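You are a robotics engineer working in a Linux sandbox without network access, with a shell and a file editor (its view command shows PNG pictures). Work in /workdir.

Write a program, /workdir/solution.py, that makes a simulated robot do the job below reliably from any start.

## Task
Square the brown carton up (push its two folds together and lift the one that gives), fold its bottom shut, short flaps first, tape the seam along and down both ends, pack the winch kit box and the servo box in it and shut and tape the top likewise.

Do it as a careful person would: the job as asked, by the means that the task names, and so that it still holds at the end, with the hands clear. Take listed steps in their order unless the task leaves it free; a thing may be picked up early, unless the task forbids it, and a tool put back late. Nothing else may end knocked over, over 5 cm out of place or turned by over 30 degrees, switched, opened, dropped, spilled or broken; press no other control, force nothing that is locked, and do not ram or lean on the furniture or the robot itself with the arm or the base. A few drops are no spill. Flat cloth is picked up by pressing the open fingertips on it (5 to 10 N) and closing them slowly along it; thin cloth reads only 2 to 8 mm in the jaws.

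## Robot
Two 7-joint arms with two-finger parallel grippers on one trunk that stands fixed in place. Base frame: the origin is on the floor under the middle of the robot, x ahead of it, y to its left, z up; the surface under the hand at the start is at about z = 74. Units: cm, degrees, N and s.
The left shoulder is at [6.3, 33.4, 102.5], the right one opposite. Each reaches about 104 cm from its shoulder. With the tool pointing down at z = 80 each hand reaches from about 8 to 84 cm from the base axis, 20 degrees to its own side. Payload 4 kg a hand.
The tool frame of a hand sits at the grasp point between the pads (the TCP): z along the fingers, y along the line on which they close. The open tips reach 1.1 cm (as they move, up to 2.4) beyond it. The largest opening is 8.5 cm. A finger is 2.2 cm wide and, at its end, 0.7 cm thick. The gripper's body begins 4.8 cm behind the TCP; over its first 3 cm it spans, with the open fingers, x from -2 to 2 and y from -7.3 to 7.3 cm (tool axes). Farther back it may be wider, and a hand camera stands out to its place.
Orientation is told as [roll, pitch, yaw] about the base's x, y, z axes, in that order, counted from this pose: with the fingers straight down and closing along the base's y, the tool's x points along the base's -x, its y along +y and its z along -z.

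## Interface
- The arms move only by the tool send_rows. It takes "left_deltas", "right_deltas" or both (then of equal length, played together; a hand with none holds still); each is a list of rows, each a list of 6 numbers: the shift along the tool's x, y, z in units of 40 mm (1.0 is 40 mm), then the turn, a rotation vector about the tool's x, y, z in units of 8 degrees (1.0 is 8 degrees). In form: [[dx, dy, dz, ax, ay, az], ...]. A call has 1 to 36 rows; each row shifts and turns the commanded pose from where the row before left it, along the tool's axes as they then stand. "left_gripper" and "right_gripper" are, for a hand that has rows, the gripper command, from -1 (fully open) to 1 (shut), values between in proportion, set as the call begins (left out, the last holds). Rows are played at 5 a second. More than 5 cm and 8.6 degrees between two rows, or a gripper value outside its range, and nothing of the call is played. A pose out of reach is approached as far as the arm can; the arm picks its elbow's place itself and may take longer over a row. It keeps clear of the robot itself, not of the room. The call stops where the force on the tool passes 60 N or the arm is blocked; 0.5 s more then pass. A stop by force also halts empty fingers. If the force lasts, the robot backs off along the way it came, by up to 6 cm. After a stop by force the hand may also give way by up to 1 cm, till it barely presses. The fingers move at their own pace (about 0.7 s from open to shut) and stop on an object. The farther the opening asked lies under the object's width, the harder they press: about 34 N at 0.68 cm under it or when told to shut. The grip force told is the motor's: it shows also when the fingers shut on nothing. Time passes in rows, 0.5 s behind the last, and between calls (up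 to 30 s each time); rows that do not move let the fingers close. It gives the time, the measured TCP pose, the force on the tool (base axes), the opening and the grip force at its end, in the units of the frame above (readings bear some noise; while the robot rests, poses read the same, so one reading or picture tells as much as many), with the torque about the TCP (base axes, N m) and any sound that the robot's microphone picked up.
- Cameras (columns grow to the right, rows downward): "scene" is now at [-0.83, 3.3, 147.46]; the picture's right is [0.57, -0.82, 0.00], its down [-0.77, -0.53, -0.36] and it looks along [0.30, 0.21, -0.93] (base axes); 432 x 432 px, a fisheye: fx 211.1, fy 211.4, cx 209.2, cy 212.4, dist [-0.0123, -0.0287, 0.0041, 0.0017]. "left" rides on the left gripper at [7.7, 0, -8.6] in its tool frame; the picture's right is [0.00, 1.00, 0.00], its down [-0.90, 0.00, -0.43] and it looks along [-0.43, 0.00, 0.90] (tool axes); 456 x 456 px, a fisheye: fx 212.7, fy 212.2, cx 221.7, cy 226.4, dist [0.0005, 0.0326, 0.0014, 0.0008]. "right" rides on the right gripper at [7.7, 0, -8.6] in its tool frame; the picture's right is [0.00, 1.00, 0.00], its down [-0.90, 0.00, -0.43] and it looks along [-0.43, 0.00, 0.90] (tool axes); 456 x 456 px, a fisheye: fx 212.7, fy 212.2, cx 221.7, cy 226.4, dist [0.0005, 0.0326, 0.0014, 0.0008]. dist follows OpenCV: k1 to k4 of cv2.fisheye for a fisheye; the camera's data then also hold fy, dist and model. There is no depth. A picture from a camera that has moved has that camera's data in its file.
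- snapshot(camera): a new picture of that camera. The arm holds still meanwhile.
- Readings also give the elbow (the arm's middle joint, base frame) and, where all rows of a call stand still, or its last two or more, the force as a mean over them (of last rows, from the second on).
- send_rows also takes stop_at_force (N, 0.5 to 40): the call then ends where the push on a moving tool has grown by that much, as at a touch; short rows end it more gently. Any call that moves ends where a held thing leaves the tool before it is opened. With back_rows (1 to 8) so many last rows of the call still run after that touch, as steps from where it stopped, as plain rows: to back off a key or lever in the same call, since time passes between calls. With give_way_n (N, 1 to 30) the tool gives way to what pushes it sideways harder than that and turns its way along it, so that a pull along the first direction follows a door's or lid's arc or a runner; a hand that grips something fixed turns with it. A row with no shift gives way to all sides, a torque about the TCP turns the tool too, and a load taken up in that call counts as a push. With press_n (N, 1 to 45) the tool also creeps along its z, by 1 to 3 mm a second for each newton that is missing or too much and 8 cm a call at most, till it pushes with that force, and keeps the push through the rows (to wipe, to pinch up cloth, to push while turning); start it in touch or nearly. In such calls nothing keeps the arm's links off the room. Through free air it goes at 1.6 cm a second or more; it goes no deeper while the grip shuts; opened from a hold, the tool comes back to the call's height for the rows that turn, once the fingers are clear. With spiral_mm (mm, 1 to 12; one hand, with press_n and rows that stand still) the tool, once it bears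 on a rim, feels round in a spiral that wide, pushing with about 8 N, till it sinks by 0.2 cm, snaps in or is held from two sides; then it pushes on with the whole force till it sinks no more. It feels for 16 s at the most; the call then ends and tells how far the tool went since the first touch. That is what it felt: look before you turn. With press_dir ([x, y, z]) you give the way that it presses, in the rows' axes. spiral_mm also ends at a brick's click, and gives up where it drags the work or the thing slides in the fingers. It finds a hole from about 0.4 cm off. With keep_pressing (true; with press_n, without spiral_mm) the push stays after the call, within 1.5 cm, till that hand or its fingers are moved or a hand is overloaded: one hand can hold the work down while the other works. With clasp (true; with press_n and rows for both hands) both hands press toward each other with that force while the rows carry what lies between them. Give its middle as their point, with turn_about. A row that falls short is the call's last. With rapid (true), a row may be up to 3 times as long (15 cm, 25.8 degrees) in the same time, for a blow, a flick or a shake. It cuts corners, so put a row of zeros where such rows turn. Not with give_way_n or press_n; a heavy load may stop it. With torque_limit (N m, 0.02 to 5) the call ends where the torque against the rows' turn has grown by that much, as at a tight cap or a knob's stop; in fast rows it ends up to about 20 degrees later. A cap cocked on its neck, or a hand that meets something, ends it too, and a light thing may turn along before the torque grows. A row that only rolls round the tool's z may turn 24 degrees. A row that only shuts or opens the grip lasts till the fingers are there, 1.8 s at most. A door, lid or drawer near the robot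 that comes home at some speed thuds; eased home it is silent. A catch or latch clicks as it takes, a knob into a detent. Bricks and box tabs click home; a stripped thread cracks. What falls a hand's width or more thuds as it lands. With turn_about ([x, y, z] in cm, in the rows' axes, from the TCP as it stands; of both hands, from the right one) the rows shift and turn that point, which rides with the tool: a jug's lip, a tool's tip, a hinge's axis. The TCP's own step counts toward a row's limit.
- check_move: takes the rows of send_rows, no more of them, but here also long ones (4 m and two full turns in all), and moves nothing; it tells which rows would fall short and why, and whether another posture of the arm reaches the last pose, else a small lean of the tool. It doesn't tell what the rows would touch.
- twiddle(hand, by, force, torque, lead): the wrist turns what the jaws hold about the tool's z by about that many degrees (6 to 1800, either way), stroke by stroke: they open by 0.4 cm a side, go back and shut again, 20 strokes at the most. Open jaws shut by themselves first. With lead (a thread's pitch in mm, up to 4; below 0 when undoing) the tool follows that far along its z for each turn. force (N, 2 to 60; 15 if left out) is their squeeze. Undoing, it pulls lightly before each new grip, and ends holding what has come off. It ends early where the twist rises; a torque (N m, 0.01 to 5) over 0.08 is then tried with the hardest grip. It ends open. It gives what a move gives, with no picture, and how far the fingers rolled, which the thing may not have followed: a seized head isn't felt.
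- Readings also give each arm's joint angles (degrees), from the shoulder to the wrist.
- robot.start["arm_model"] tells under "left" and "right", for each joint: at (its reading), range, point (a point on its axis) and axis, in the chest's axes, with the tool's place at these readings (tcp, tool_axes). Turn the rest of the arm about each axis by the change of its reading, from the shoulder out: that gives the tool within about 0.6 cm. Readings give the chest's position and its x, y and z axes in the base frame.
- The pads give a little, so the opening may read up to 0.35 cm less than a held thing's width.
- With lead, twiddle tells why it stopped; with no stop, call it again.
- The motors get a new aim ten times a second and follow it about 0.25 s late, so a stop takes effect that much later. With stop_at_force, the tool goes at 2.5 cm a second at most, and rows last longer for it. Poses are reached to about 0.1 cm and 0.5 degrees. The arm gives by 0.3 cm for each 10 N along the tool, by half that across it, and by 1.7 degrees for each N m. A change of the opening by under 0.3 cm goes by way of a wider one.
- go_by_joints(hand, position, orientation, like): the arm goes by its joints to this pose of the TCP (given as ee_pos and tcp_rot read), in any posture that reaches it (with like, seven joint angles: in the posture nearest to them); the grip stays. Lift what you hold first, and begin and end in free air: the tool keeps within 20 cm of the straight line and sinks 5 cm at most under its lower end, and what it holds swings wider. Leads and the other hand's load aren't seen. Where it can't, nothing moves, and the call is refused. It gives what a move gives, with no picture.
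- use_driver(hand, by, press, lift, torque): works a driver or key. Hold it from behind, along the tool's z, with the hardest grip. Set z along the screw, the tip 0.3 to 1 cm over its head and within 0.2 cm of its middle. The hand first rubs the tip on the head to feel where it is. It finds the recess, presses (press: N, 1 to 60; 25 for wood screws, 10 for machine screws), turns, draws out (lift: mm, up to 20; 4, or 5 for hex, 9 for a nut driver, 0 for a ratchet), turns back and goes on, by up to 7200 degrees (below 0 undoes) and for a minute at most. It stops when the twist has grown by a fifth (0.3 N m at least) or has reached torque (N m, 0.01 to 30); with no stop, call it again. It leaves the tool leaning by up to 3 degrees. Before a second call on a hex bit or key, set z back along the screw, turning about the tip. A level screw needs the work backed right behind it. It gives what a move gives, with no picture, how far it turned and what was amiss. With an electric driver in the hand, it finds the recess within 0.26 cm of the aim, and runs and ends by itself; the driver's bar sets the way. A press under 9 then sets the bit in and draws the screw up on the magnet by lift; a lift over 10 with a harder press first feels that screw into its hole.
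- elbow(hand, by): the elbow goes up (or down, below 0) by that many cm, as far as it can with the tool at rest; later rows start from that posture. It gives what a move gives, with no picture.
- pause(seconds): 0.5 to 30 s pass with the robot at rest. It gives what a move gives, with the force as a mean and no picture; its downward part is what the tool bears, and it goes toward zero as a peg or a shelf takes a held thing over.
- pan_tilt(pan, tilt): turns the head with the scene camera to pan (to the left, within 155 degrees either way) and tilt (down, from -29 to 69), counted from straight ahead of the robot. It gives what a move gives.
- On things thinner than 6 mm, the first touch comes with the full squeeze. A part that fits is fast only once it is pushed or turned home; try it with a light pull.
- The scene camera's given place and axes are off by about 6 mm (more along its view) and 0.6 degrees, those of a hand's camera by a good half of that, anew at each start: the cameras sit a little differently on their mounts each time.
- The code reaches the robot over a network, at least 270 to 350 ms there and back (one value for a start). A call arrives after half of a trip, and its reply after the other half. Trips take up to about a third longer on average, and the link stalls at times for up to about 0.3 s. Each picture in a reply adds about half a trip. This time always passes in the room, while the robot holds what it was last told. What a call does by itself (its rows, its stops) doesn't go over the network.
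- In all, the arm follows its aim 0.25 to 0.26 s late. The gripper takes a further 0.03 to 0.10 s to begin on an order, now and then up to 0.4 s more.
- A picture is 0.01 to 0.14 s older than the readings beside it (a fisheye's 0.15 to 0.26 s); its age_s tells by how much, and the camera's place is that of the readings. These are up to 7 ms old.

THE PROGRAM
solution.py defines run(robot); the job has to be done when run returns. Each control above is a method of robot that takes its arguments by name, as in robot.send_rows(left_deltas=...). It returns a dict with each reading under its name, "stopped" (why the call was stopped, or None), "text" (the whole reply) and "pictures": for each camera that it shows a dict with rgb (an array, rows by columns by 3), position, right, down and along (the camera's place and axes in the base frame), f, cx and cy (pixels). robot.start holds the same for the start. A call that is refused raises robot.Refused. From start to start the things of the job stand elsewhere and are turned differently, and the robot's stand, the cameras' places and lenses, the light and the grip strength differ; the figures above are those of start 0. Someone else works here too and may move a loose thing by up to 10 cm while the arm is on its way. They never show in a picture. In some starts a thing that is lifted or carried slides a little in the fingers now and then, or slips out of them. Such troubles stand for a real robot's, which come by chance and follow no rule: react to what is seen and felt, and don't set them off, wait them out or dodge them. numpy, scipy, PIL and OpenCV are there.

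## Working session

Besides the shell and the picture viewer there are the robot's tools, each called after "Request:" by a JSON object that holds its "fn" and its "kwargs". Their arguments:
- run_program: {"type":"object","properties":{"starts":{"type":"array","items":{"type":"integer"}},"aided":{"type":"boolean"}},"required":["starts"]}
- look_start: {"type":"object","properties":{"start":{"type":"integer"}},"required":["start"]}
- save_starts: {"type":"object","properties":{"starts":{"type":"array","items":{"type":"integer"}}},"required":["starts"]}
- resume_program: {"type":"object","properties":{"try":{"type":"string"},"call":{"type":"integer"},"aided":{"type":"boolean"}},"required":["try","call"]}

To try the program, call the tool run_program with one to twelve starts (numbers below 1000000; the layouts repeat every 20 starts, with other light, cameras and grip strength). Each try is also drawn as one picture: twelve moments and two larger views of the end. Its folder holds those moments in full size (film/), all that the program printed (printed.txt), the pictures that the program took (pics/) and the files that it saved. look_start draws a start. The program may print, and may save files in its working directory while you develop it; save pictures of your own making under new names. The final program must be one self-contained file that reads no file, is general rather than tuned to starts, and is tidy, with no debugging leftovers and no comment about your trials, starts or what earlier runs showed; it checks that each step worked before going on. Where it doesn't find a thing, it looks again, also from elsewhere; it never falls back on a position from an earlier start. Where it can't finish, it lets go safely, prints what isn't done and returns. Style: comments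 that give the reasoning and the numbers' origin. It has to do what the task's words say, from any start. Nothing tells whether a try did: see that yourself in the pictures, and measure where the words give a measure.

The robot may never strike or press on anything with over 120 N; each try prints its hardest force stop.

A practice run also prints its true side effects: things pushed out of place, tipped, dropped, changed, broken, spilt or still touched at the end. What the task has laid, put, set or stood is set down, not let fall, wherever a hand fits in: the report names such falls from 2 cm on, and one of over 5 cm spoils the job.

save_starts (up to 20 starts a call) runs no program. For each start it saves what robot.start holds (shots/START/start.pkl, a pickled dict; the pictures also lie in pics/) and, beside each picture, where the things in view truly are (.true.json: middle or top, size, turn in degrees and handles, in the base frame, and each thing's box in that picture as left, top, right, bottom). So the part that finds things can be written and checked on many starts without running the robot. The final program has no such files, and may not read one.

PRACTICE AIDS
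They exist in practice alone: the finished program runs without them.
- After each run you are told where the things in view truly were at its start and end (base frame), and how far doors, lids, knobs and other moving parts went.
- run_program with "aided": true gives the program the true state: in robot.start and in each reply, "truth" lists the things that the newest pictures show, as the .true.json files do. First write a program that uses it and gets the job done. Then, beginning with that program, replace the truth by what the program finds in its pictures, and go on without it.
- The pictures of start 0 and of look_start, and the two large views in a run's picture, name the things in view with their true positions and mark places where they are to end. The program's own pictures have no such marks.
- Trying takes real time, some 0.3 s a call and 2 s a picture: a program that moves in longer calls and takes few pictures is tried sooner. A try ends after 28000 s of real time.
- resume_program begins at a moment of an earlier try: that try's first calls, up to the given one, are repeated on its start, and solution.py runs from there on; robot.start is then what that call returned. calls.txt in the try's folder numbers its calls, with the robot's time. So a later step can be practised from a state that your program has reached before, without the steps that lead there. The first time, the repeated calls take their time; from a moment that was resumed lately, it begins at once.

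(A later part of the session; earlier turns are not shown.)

```bash
cd /workdir && ls && wc -l src/* && cat bd.sh && cat rs.py && cat src/hook.py
```

```text
bd.sh
chk.py
crop.py
dev
dg.sh
dry.py
endv.py
last.sh
lg.py
lg.sh
mk.sh
mont.py
old
pics
rs.py
runs
sheet.py
shots
smoke.py
solution.py
src
start0
tmp
verr.py
vt.py
zoomv.py
   47 src/hook.py
  121 src/p0_head.py
   97 src/p1_arm.py
  162 src/p2_hands.py
  139 src/p3_things.py
  328 src/p4_vision.py
  167 src/p5_moves.py
  857 src/p6_job.py
   15 src/x_break.py
   13 src/x_cam.py
   49 src/x_job.py
    7 src/x_survey.py
 2002 total
#!/bin/bash
cd /workdir; cat src/p[0-9]*.py src/hook.py "$@" > solution.py && python3 chk.py
#!/usr/bin/env python3
"""rs.py [rundir step] [last]: builds solution.py (dev), resuming at a step"""
import sys,glob,base64,re,subprocess
a=sys.argv[1:]; x=open('/workdir/src/x_job.py').read()
if len(a)>=2:
    d=glob.glob(f'/workdir/runs/{a[0]}*')[0]; raw=open(f'{d}/state{int(a[1]):02d}.pkl','rb').read()
    x=x.replace('STATE = None',f'STATE = {base64.b64encode(raw)!r}').replace('FIRST, LAST = 0, 99',f'FIRST, LAST = {a[1]}, {a[2] if len(a)>2 else 99}')
    print(d,[l for l in open(d+'/log.txt') if l.startswith(f'== {int(a[1])} ')])
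elif a: x=x.replace('FIRST, LAST = 0, 99',f'FIRST, LAST = 0, {a[0]}')
open('/workdir/tmp/x_run.py','w').write(x); subprocess.run(['/workdir/bd.sh','tmp/x_run.py'])

# ======================= DEV HOOK =======================
import pickle, time as _time, traceback, base64
np.set_printoptions(precision=2, suppress=True, linewidth=200)
def log(*a): print(*a, file=open('log.txt', 'a'))
class Spy:
    def __init__(s, r, n0=0):
        s._r = r; s.start = r.start; s.Refused = r.Refused; s.n = n0; s.last = r.start; s.tag = ''; s.truth = {}; s.seen = {}; s.verbose = True
        if 'arm_model' not in s.start: s.start = dict(s.start); s.start.update(ARM0)
    def __getattr__(s, name):
        f = getattr(s._r, name)
        def g(**k):
            try: r = f(**k)
            except s.Refused as e: log('REFUSED', name, e); raise
            s.n += 1
            if 'left_ee_pos' in r: s.last = r
            if name == 'snapshot':
                tr = r.get('truth'); tr = tr['things'] if isinstance(tr, dict) else tr
                T = {t['name']: t for t in tr or []}; s.truth.update(T); s.seen = T
                pic = r['pictures'][k['camera']]
                if k['camera'] == 'scene': log(f'  #{s.n} look', truth_line({a: b for a, b in T.items() if a.startswith('brown')}))
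                pickle.dump(dict(pic=pic, truth=T, cam=k['camera'], tag=s.tag, reading={a: b for a, b in s.last.items() if a.startswith(('left_', 'right_', 'time'))}), open(f"v{s.n:03d}_{s.tag}_{k['camera']}.pkl", 'wb'))
            elif name == 'check_move': s.verbose and log(f'  #{s.n} check', r['text'][:200])
            elif s.verbose:
                hs = [h for h in BOTH if h + '_deltas' in k or k.get('hand') == h]
                o = ' '.join(f'{a}={b}' for a, b in k.items() if a in ('press_n', 'stop_at_force', 'clasp', 'keep_pressing'))
                t = f"  #{s.n} {r.get('time_s', 0):.0f}s {name[:4]}{len(k.get(hs[0] + '_deltas', [])) if hs else ''} {o}"
                for h in hs:
                    t += f" {h[0].upper()}{np.round(r[h + '_ee_pos'], 1).tolist()} F{r[h + '_wrist_force']} g{r[h + '_finger_gap']} q{np.round(r[h + '_joint angles']).astype(int).tolist()}".replace(', ', ',')
                ex = [l for l in r.get('text', '').split('\n') if l.strip() and not l.startswith(('left_', 'right_', 'time_s', 'chest', 'head', 'truth', 'left joints', 'right joints', 'stops so far'))]
                log(t, ('!! ' + ' | '.join(ex)[:230]) if ex else '')
            return r
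        return g
def truth_line(T):
    s = ''
    for n, t in sorted(T.items()):
        if 'now' in t and n.startswith('brown') and abs(t['now']) > 2: s += n.replace('brown carton ', '').replace(' flap', '').replace('bottom', 'B').replace('top', 'T').replace(' wall', 'W').replace(' ', '') + f"={t['now']:.0f} "
    for n in ('brown carton', 'red tape gun', 'winch kit box', 'servo box'):
        if n in T: t = T[n]; s += f"| {n[:3]} {t['centre']} y{t['yaw']:.0f} t{t['tilt']} "
    return s
ARM0={'arm_model': {'left': {'at': [0.3, 34.49, -42.75, 70.79, 22.79, 83.01, 139.45], 'range': [[-175.0, 175.0], [-126.0, 126.0], [-175.0, 175.0], [2.0, 145.0], [-175.0, 175.0], [-117.0, 117.0], [-175.0, 175.0]], 'point': [[6.0, 33.0, -12.84], [6.0, 33.54, 0.0], [17.92, 34.11, 17.34], [29.47, 33.58, 34.92], [44.84, 19.67, 32.64], [52.82, 12.83, 31.35], [52.81, 12.81, 14.6]], 'axis': [[0.0, 0.0, -1.0], [0.0053, 1.0, 0.0], [0.5663, -0.003, 0.8242], [0.5634, 0.7313, -0.3844], [0.7544, -0.645, -0.1215], [0.6498, 0.7601, 0.0], [0.0001, -0.0001, -1.0]], 'slides': [False, False, False, False, False, False, False], 'tcp': [52.81, 12.81, 0.4], 'tool_axes': [[-1.0, -0.0004, -0.0001], [-0.0004, 1.0, -0.0001], [0.0001, -0.0001, -1.0]]}, 'right': {'at': [-39.38, 32.76, -79.32, 84.62, 32.15, 88.76, 141.26], 'range': [[-175.0, 175.0], [-126.0, 126.0], [-175.0, 175.0], [2.0, 145.0], [-175.0, 175.0], [-117.0, 117.0], [-175.0, 175.0]], 'point': [[6.0, -33.0, -12.84], [5.66, -33.42, 0.0], [14.05, -41.13, 17.69], [22.52, -47.93, 35.72], [38.44, -34.46, 35.63], [46.69, -27.82, 35.41], [46.7, -27.8, 18.66]], 'axis': [[0.0, 0.0, 1.0], [0.6344, 0.773, 0.0], [-0.4182, 0.3433, -0.841], [-0.5212, 0.6675, 0.5317], [-0.7799, -0.6256, 0.0209], [-0.6257, 0.78, -0.0003], [-0.0008, -0.0002, 1.0]], 'slides': [False, False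, False, False, False, False, False], 'tcp': [46.71, -27.8, 4.46], 'tool_axes': [[-1.0, 0.0, -0.0008], [0.0, 1.0, 0.0002], [0.0008, 0.0002, -1.0]]}}, 'chest position': [0.0, -0.01, 102.48]}
import sys as _sys, types as _types
_m = _sys.modules['sol'] = _types.ModuleType('sol')
for _c in (Pose, Place, Shape, Box): _c.__module__ = 'sol'; setattr(_m, _c.__name__, _c)
_sw = swapped_share
def swapped_share(a, b):
    x = _sw(a, b); log(f'  SWAP {x:.2f}'); return x
```

```bash
cd /workdir && cat src/p0*.py src/p1*.py
```

```text
"""Erect a flat carton, tape its bottom, pack two boxes in it and tape its top.

Units are cm, degrees and N; places are in the robot's base frame.
"""
import itertools
import math
from collections import namedtuple

import cv2
import numpy as np
from scipy.optimize import minimize
from scipy.spatial.transform import Rotation

X, Y, Z = np.eye(3)
LEFT, RIGHT = BOTH = ("left", "right")
SIDE = {LEFT: 1.0, RIGHT: -1.0}
TABLE = 74.0
TRIES = 7                             # at each step, before the job is given up

Pose = namedtuple("Pose", "p R")


class Trouble(Exception):
    """A step did not go as planned; the caller may clear the hands and try again."""


# ------------------------------------------------------------------ geometry

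def vec(*parts):
    return np.array(parts, float)


def unit(v):
    return np.asarray(v, float) / np.linalg.norm(v)


def sin(deg):
    return math.sin(math.radians(deg))


def cos(deg):
    return math.cos(math.radians(deg))


def wrap(deg, period=360.0):
    return (deg + period / 2) % period - period / 2


def heading(deg):
    """The level direction that is turned by deg from straight ahead."""
    return vec(cos(deg), sin(deg), 0)


def heading_of(way):
    return math.degrees(math.atan2(way[1], way[0]))


def at_height(p, z):
    return vec(p[0], p[1], z)


def rot(axis, deg):
    x, y, z = axis
    c, s = cos(deg), sin(deg)
    k = 1 - c
    return np.array([[c + x * x * k, x * y * k - z * s, x * z * k + y * s],
                     [y * x * k + z * s, c + y * y * k, y * z * k - x * s],
                     [z * x * k - y * s, z * y * k + x * s, c + z * z * k]])


def turn_of(R):
    """Rotation vector of R, in degrees."""
    v = vec(R[2, 1] - R[1, 2], R[0, 2] - R[2, 0], R[1, 0] - R[0, 1]) / 2
    s, c = np.linalg.norm(v), (np.trace(R) - 1) / 2
    if s < 1e-4:
        return np.degrees(v) if c > 0 else Rotation.from_matrix(R).as_rotvec(degrees=True)
    return v / s * math.degrees(math.atan2(s, c))


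def frame(z, x):
    """Tool axes with the fingers along z and the camera's side as near to x as can be."""
    z = unit(z)
    x = unit(x - z * (x @ z))
    return np.column_stack([x, np.cross(z, x), z])


def leaning(inward, deg):
    """Tool axes with the fingers pointing down and by deg inward, the camera outside."""
    return frame(inward * sin(deg) - Z * cos(deg), -inward * cos(deg) - Z * sin(deg))


def shifted(pose, by):
    return Pose(pose.p + by, pose.R)


def between(a, b, step=4.0, turn=7.5, pivot=np.zeros(3)):
    """Poses from a (left out) to b; the point pivot (tool axes) goes in a straight line."""
    twist = turn_of(a.R.T @ b.R)
    angle = np.linalg.norm(twist)
    start, end = a.p + a.R @ pivot, b.p + b.R @ pivot
    way = np.linalg.norm(end - start) + math.radians(angle) * np.linalg.norm(pivot)
    count = max(1, math.ceil(way / step - 1e-6), math.ceil(angle / turn - 1e-6))
    poses = []
    for u in np.arange(1, count + 1) / count:
        R = a.R @ rot(twist / angle, angle * u) if angle > 1e-6 else b.R
        poses.append(Pose(start + (end - start) * u - R @ pivot, R))
    return poses


def through(*poses, **pace):
    return [pose for a, b in zip(poses, poses[1:]) for pose in between(a, b, **pace)]


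def apart(a, b):
    """How far two poses differ; 2.5 degrees count like 1 cm."""
    return np.linalg.norm(a.p - b.p) + np.linalg.norm(turn_of(a.R.T @ b.R)) / 2.5


def nearest(path, pose):
    return int(np.argmin([apart(step, pose) for step in path]))


# ---------------------------------------------------------------- kinematics

class Arm:
    """One arm's kinematics, used to choose a posture that lasts through a whole step."""

    def __init__(self, start, hand):
        model, chest = start["arm_model"][hand], np.array(start["chest position"])
        self.side = SIDE[hand]
        self.zero = np.array(model["at"])
        self.low, self.high = np.array(model["range"]).T
        self.points = np.array(model["point"]) + chest
        self.axes = np.array([unit(axis) for axis in model["axis"]])
        tool_x, _, tool_z = np.array(model["tool_axes"])
        self.tool = Pose(np.array(model["tcp"]) + chest, frame(tool_z, tool_x))

    def forward(self, q):
        """The tool's pose, and a point and the direction of each joint's axis."""
        R, shift = np.eye(3), np.zeros(3)
        points, axes = np.empty((7, 3)), np.empty((7, 3))
        for i, angle in enumerate(q - self.zero):
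            points[i], axes[i] = R @ self.points[i] + shift, R @ self.axes[i]
            R = R @ rot(self.axes[i], angle)
            shift = points[i] - R @ self.points[i]
        return Pose(R @ self.tool.p + shift, R @ self.tool.R), points, axes

    def solve(self, pose, q, rounds=12):
        """Least joint motion from q to the pose, which is how the robot follows rows.

        Gives the angles, the joint points and the Jacobian, or None if out of reach.
        """
        for _ in range(rounds):
            tool, points, axes = self.forward(q)
            # Lengths count in units of the hand's 30 cm, to weigh like angles.
            error = np.r_[(pose.p - tool.p) / 30, np.radians(turn_of(pose.R @ tool.R.T))]
            J = np.vstack([np.cross(axes, tool.p - points).T / 30, axes.T])
            size = np.linalg.norm(error)
            if size < 3e-3:
                return q, points, J
            step = J.T @ np.linalg.solve(J @ J.T + 1e-3 * np.eye(6), error)
            q = q + np.degrees(step) * min(1.0, 0.5 / size)
        return None

    def margin(self, q):
        return min(np.min(q - self.low), np.min(self.high - q))

    def postures(self, pose):
        """Postures at the pose, with the elbow swung round step by step."""
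        seeds = (vec(0, 35, swing, 90, 0, 70, 0) for swing in (0, -60, 60))
        first = next(filter(None, (self.solve(pose, q, 60) for q in seeds)), None)
        found = [first[0]] if first else []
        for way in (1, -1) if first else ():
            q, _, J = first
            idle = np.linalg.svd(J)[2][-1] * way
            for _ in range(22):
                result = self.solve(pose, q + 14 * idle)
                if not result or result[1][3, 2] < TABLE + 20:
                    break
                q, _, J = result
                new = np.linalg.svd(J)[2][-1]
                idle = new if new @ idle > 0 else -new
                found.append(q)
        # Half turns of the joints on both sides of a hinge mirror that hinge's angle.
        found = [q if q[1] > 0 else q * [1, -1, 1, 1, 1, 1, 1] + [180, 0, 180, 0, 0, 0, 0]
                 for q in found]
        found = [q if q[5] > 0 else q * [1, 1, 1, 1, 1, -1, 1] + [0, 0, 0, 0, 180, 0, 180]
                 for q in found]
        return [q for q in map(wrap, found) if self.margin(q) > 1]

    def elbow_room(self, elbow):
        """The elbow stays up, clear of the head and of the other arm. The left one also stays
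        within the robot's own width, for a wall may stand on that side. Scaled like degrees."""
        ahead, out, up = elbow * [1, self.side, 1]
        return min(1.5 * (up - 95), 1.5 * (out - 8), 2 * ahead + 10,
                   4 * (44 - out) if self.side > 0 else math.inf)

    def merit(self, q, path):
        """How well a posture lasts along a path; about the least joint margin in degrees."""
        worst = 25.0
        for pose in path:
            result = self.solve(pose, q)
            if not result:
                return -math.inf
            q, points, _ = result
            worst = min(worst, self.margin(q), self.elbow_room(points[3]))
        return worst

    def plan(self, path, now, as_is):
        """The best merit and its posture at the path's start; None where rows do as well."""
        def worth(q):
            # On the way there all joints turn evenly, and the elbow bulges out.
            way = min(self.elbow_room(self.forward(step)[1][3]) for step in np.linspace(now, q, 7)[1:])
            return min(self.merit(q, path), 2 * way + 10) - 0.012 * np.abs(q - now).sum()
        best = max(self.postures(path[0]), key=worth, default=None)
        if best is None or worth(best) <= as_is + 2:
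            return as_is, None
        return self.merit(best, path), best
```

```bash
cd /workdir && cat src/p2*.py src/p3*.py
```

```text
# -------------------------------------------------------------------- motion

DOWN = np.diag([-1.0, 1.0, -1.0])     # tool axes at roll, pitch and yaw 0
OPEN, SHUT = 8.5, 0.0


def tip_length(gap):
    """How far the fingertips reach beyond the TCP; they swing back as they open."""
    return float(np.interp(gap, [0, 3, 5, 7, 8.5], [2.4, 2.3, 2.05, 1.6, 1.1]))


def putting(point, R, part):
    """The pose with axes R that puts a part of the hand (tool axes) at the point."""
    return Pose(point - R @ part, R)


class Hands:
    """Moves the hands along poses in the base frame and keeps the newest readings."""

    def __init__(self, robot):
        self.robot = robot
        self.reading = robot.start
        self.arm = {hand: Arm(robot.start, hand) for hand in BOTH}
        self.aim = {hand: self.pose(hand) for hand in BOTH}
        self.loaded = set()           # hands that hold something
        self.heard = []

    def pose(self, hand):
        angles = self.reading[hand + "_tcp_rot"]
        return Pose(vec(*self.reading[hand + "_ee_pos"]),
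                    Rotation.from_euler("xyz", angles, degrees=True).as_matrix() @ DOWN)

    def force(self, hand):
        return vec(*self.reading[hand + "_wrist_force"])

    def gap(self, hand):
        return self.reading[hand + "_finger_gap"]

    def joints(self, hand):
        return vec(*self.reading[hand + "_joint angles"])

    def call(self, name, keep=(), **arguments):
        """Calls the robot. Hands not named in keep take their next rows from where they are."""
        try:
            self.reading = getattr(self.robot, name)(**arguments)
        except self.robot.Refused as refusal:
            raise Trouble(f"{name} was refused: {refusal}") from None
        for hand in BOTH:
            if hand not in keep or self.reading["stopped"]:
                self.aim[hand] = self.pose(hand)
        self.heard += [line for line in self.reading["text"].splitlines() if "heard" in line]
        return self.reading["stopped"]

    def count(self, sound):
        return sum(line.count(sound) for line in self.heard)

    def at_rest(self, hand):
        """Once a push is off, the hand is where it aims."""
        self.aim[hand] = self.pose(hand)

    def rows(self, hand, path):
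        poses = [self.aim[hand]] + path
        return [np.r_[a.R.T @ (b.p - a.p) / 4, turn_of(a.R.T @ b.R) / 8].tolist()
                for a, b in zip(poses, poses[1:])]

    def play(self, paths, gaps=None, **options):
        """Plays a path for one hand or both. Tells whether a wanted touch ended it."""
        count = max(map(len, paths.values()))
        paths = {hand: path + path[-1:] * (count - len(path)) for hand, path in paths.items()}
        feeling = "press_n" in options
        arguments = {hand + "_deltas": self.rows(hand, path[:36]) for hand, path in paths.items()}
        for hand, gap in (gaps or {}).items():
            arguments[hand + "_gripper"] = 1 - 2 * gap / OPEN
        stopped = self.call("send_rows", keep=() if feeling else paths, **arguments, **options)
        # Whatever is carried here is over 2 cm thick.
        emptied = {hand for hand in self.loaded if self.gap(hand) < 1.2}
        if emptied:
            self.loaded -= emptied
            raise Trouble("the load slipped out of the hand")
        if stopped and "left the tool" in stopped:
            # Empty fingers that come off a surface give this stop too: go on.
            return self.play({hand: self.rest_of(hand, path) for hand, path in paths.items()},
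                             gaps, **options)
        if stopped:
            if "stop_at_force" in options:
                return True
            raise Trouble(stopped)
        for hand, path in paths.items() if not feeling else ():
            self.aim[hand] = path[:36][-1]
            miss = np.linalg.norm(self.pose(hand).p - self.aim[hand].p)
            # Unloaded, the hand is where it aims, so the sum of the rows cannot drift.
            if miss > 2.5 or hand not in self.loaded and np.linalg.norm(self.force(hand)) < 2.5:
                self.aim[hand] = self.pose(hand)
            if miss > 2.5:
                raise Trouble(f"the {hand} hand fell {miss:.0f} cm short")
        if count > 36:
            return self.play({hand: path[36:] for hand, path in paths.items()}, **options)
        return False

    def follow(self, paths, **options):
        """Makes the steps of these paths from wherever pressing has taken each hand."""
        for first in range(0, len(next(iter(paths.values()))) - 1, 36):
            self.aim.update({hand: path[first] for hand, path in paths.items()})
            self.play({hand: path[first + 1:first + 37] for hand, path in paths.items()}, **options)
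            if any(apart(path[:first + 37][-1], self.pose(hand)) > 6 for hand, path in paths.items()):
                raise Trouble("the hands have strayed from their way")

    def rest_of(self, hand, path):
        here = self.aim[hand]
        index = nearest(path, here)
        return between(here, path[index]) + path[index + 1:]

    def move(self, goals, gaps=None, step=4.0, turn=7.5, **options):
        """Moves each hand straight to its goal, or through its list of goals."""
        paths = {hand: through(self.aim[hand], *(goal if isinstance(goal, list) else [goal]),
                               step=step, turn=turn) for hand, goal in goals.items()}
        return self.play(paths, gaps, **options)

    def shift(self, shifts, **options):
        return self.move({hand: shifted(self.aim[hand], by) for hand, by in shifts.items()},
                         **options)

    def jaws(self, gaps):
        self.play({hand: [self.aim[hand]] for hand in gaps}, gaps)

    def press(self, hand, path, direction, force, **options):
        """Follows the path while pushing along direction (base axes) with that force."""
        self.play({hand: path}, press_n=force,
                  press_dir=(self.aim[hand].R.T @ direction).tolist(), **options)

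    def lasting(self, hand, poses):
        """How well the present posture lasts through these poses, and the best posture for them."""
        arm, now = self.arm[hand], self.joints(hand)
        path = poses[:1] + through(*poses, step=9, turn=18)
        as_is = arm.merit(now, between(self.aim[hand], poses[0], 9, 18) + path)
        # 12 degrees of margin cover what the robot's own choice of elbow adds.
        return (as_is, None) if as_is >= 12 else arm.plan(path, now, as_is)

    def reach(self, plans, gaps=None):
        """Takes each hand to the first of its poses, in a posture that lasts through the rest.

        Rows are preferred: they go straight, while a move by the joints swings out.
        """
        for hand, poses in plans.items():
            merit, posture = self.lasting(hand, poses)
            if merit == -math.inf:
                raise Trouble(f"the {hand} hand cannot reach {np.round(poses[0].p)}")
            if posture is not None:
                angles = Rotation.from_matrix(poses[0].R @ DOWN).as_euler("xyz", degrees=True)
                stopped = self.call("go_by_joints", hand=hand, position=poses[0].p.tolist(),
                                    orientation=angles.tolist(), like=posture.tolist())
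                if stopped:
                    raise Trouble(stopped)
        self.move({hand: poses[0] for hand, poses in plans.items()}, gaps)

    def reaches(self, hand, path):
        return "(row" not in self.robot.check_move(**{hand + "_deltas": self.rows(hand, path)})["text"]

    def picture(self, camera):
        return self.robot.snapshot(camera=camera)["pictures"][camera]


# ---------------------------------------------------------------- the things

# Colour classes of a pixel. HIDDEN is the robot itself or outside the picture.
HIDDEN, PLAIN, BRIGHT, SHADE, DARK, BROWN, RED, GREEN, BLUE, TEAL = range(10)


def evidence(votes):
    """What a pixel of each class says for a part being there; -1 unless votes names it."""
    table = np.full(10, -1.0, np.float32)
    for colour, vote in {HIDDEN: 0, **votes}.items():
        table[colour] = vote
    return table


def block(x, y, z):
    """The corners of a block that spans these three ranges."""
    return np.array(list(itertools.product(x, y, z)), float)


class Place(namedtuple("Place", "x y yaw")):
    """Where a thing stands on the table, and the heading of its own x axis."""

    @property
    def along(self):
        return heading(self.yaw)

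    @property
    def across(self):
        return heading(self.yaw + 90)

    def point(self, along=0.0, across=0.0, up=0.0):
        return vec(self.x, self.y, TABLE + up) + self.along * along + self.across * across

    def turned_near(self, yaw):
        """The same place for a thing that looks alike after half a turn."""
        return self._replace(yaw=yaw + wrap(self.yaw - yaw, 180))

    def distance(self, other):
        return math.hypot(self.x - other.x, self.y - other.y)


# parts: (evidence, pieces) pairs; a later part covers an earlier one. A piece is convex and given
# by its corners in the thing's own axes, with z from the table up. patch: the height and the
# width of its colour's patch, where a search sets out from. period: the turn that leaves it alike.
Shape = namedtuple("Shape", "name parts colour patch period glossy")

# The carton, measured between the middles of its 0.35 cm card.
LENGTH, WIDTH, DEPTH, FLAP, CARD = 22.3, 15.35, 10.1, 7.5, 0.35
CARD_EVIDENCE = evidence({BROWN: 1, DARK: 0, BRIGHT: -0.6, RED: 0, GREEN: 0, BLUE: 0})
TUBE = DEPTH / 2 + FLAP               # half its length with the flaps straight out


def carton_shape(pieces, height):
    return Shape("carton", [(CARD_EVIDENCE, pieces)], BROWN, (height, 20), 180, False)


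def flat_carton():
    """Its x axis runs from fold to fold."""
    half = (LENGTH + WIDTH) / 2 - CARD
    return carton_shape([block((-half, half), (-TUBE, TUBE), (0, 0.9))], 0.9)


def lying_carton(corner=90.0):
    """A tube on a long wall, x across that wall; corner is its inner angle at the +x edge."""
    lean = vec(-cos(corner), 0, sin(corner)) * WIDTH
    low = [vec(s * LENGTH / 2, 0, CARD / 2) for s in (1, -1)]
    ring = [low[0], low[0] + lean, low[1] + lean, low[1]]
    return carton_shape([np.array([a - Y * TUBE, a + Y * TUBE, b + Y * TUBE, b - Y * TUBE])
                         for a, b in zip(ring, ring[1:] + ring[:1])], WIDTH / 2)


def rim_height(on_flaps):
    """Height over the table of the top of a standing carton's walls."""
    return DEPTH + (FLAP if on_flaps else CARD)


def standing_carton(on_flaps, short=0.0, long=0.0):
    """x along the seam; the upper flaps are folded inward by short and long degrees."""
    rim, faces = rim_height(on_flaps), []
    for out, half, side, fold in ((X, LENGTH / 2, Y * WIDTH / 2, short),
                                  (Y, WIDTH / 2, X * LENGTH / 2, long)):
        for sign in (1, -1):
            foot = sign * out * (half + CARD / 2)
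            hinge = foot + Z * rim
            tip = hinge + FLAP * (Z * cos(fold) - sign * out * sin(fold))
            faces += [np.array([a - side, a + side, b + side, b - side])
                      for a, b in ((foot, hinge), (hinge, tip))]
    return carton_shape(faces, rim / 2 + 2)


def box_shape(name, colour, length, width, height):
    """A coloured box; a white strip takes up a third of its top. Its gloss may glare."""
    body = block((-length / 2, length / 2), (-width / 2, width / 2), (0, height))
    strip = block((-length / 2, length / 2), (-width / 2, -width / 6), (height, height))
    return Shape(name, [(evidence({colour: 1, DARK: 0.5, SHADE: 0, BRIGHT: -0.1, TEAL: 0}), [body]),
                        (evidence({BRIGHT: 0.5, PLAIN: -0.1, SHADE: -0.5}), [strip])],
                 colour, (0.7 * height, width), 360, True)


Box = namedtuple("Box", "length width height shape")
WINCH = Box(12.0, 5.5, 4.4, box_shape("winch kit box", GREEN, 12.0, 5.5, 4.4))
SERVO = Box(7.5, 5.0, 3.6, box_shape("servo box", BLUE, 7.5, 5.0, 3.6))

# The tape gun lies on its side plate: x from the handle to the roller, measured from its middle.
ROLL, ROLL_RADIUS = vec(3.65, 0.9, 2.9), 5.4


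def gun_axes(yaw, slope=0.0, roll=0.0):
    """It points down by slope; a roll of 90 degrees stands it upright, roller below."""
    return rot(Z, yaw) @ rot(Y, slope) @ rot(X, roll)


def disc(radius, z):
    """A circle about the axis of the roll of tape."""
    return np.array([at_height(ROLL, z) + radius * heading(a) for a in range(0, 360, 20)])


HANDLE_PART = (evidence({RED: 1, DARK: 0, BRIGHT: -0.5, BROWN: -0.5}),
               [block((-15.35, -2.6), (-2.8, -0.6), (1.4, 4.4))])
HUB_PART = (evidence({RED: 1, DARK: 0, BRIGHT: -0.3}), [disc(3.8, 5.5)])
GUN = Shape("tape gun", [HANDLE_PART, HUB_PART], RED, (4.5, 16), 360, False)


def fallen_gun(hub_shows):
    """The gun seen from its hub's or its plate's side. Its tape is about as brown as card,
    so it counts for less than the red parts."""
    roll = (0.5 * evidence({BROWN: 0.4, DARK: 0, RED: -0.5}),
            [np.vstack([disc(ROLL_RADIUS, 0.5), disc(ROLL_RADIUS, 5.3)])])
    plate = (evidence(dict.fromkeys(range(10), 0.0) | {RED: -1}),
             [np.array([[-3.5, -3, 0], [14.5, -6.4, 0], [15, -4.4, 0], [5, 2.4, 0], [-3.5, 2.4, 0]])])
    face = [HUB_PART] if hub_shows else [(HUB_PART[0], [disc(3.8, 0.4)]), plate]
    return GUN._replace(parts=[roll, HANDLE_PART, *face], patch=(5, 8))


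# How it can come to rest: the height of its handle's middle, its slope and its roll.
HANDLE_MIDDLE = vec(-9.0, -1.7, 2.9)
GUN_RESTS = ((2.9, 0, 0), (2.9, 0, 180), (4.2, -17, -90), (12.8, 23, -90), (2.4, -7, 90))
```

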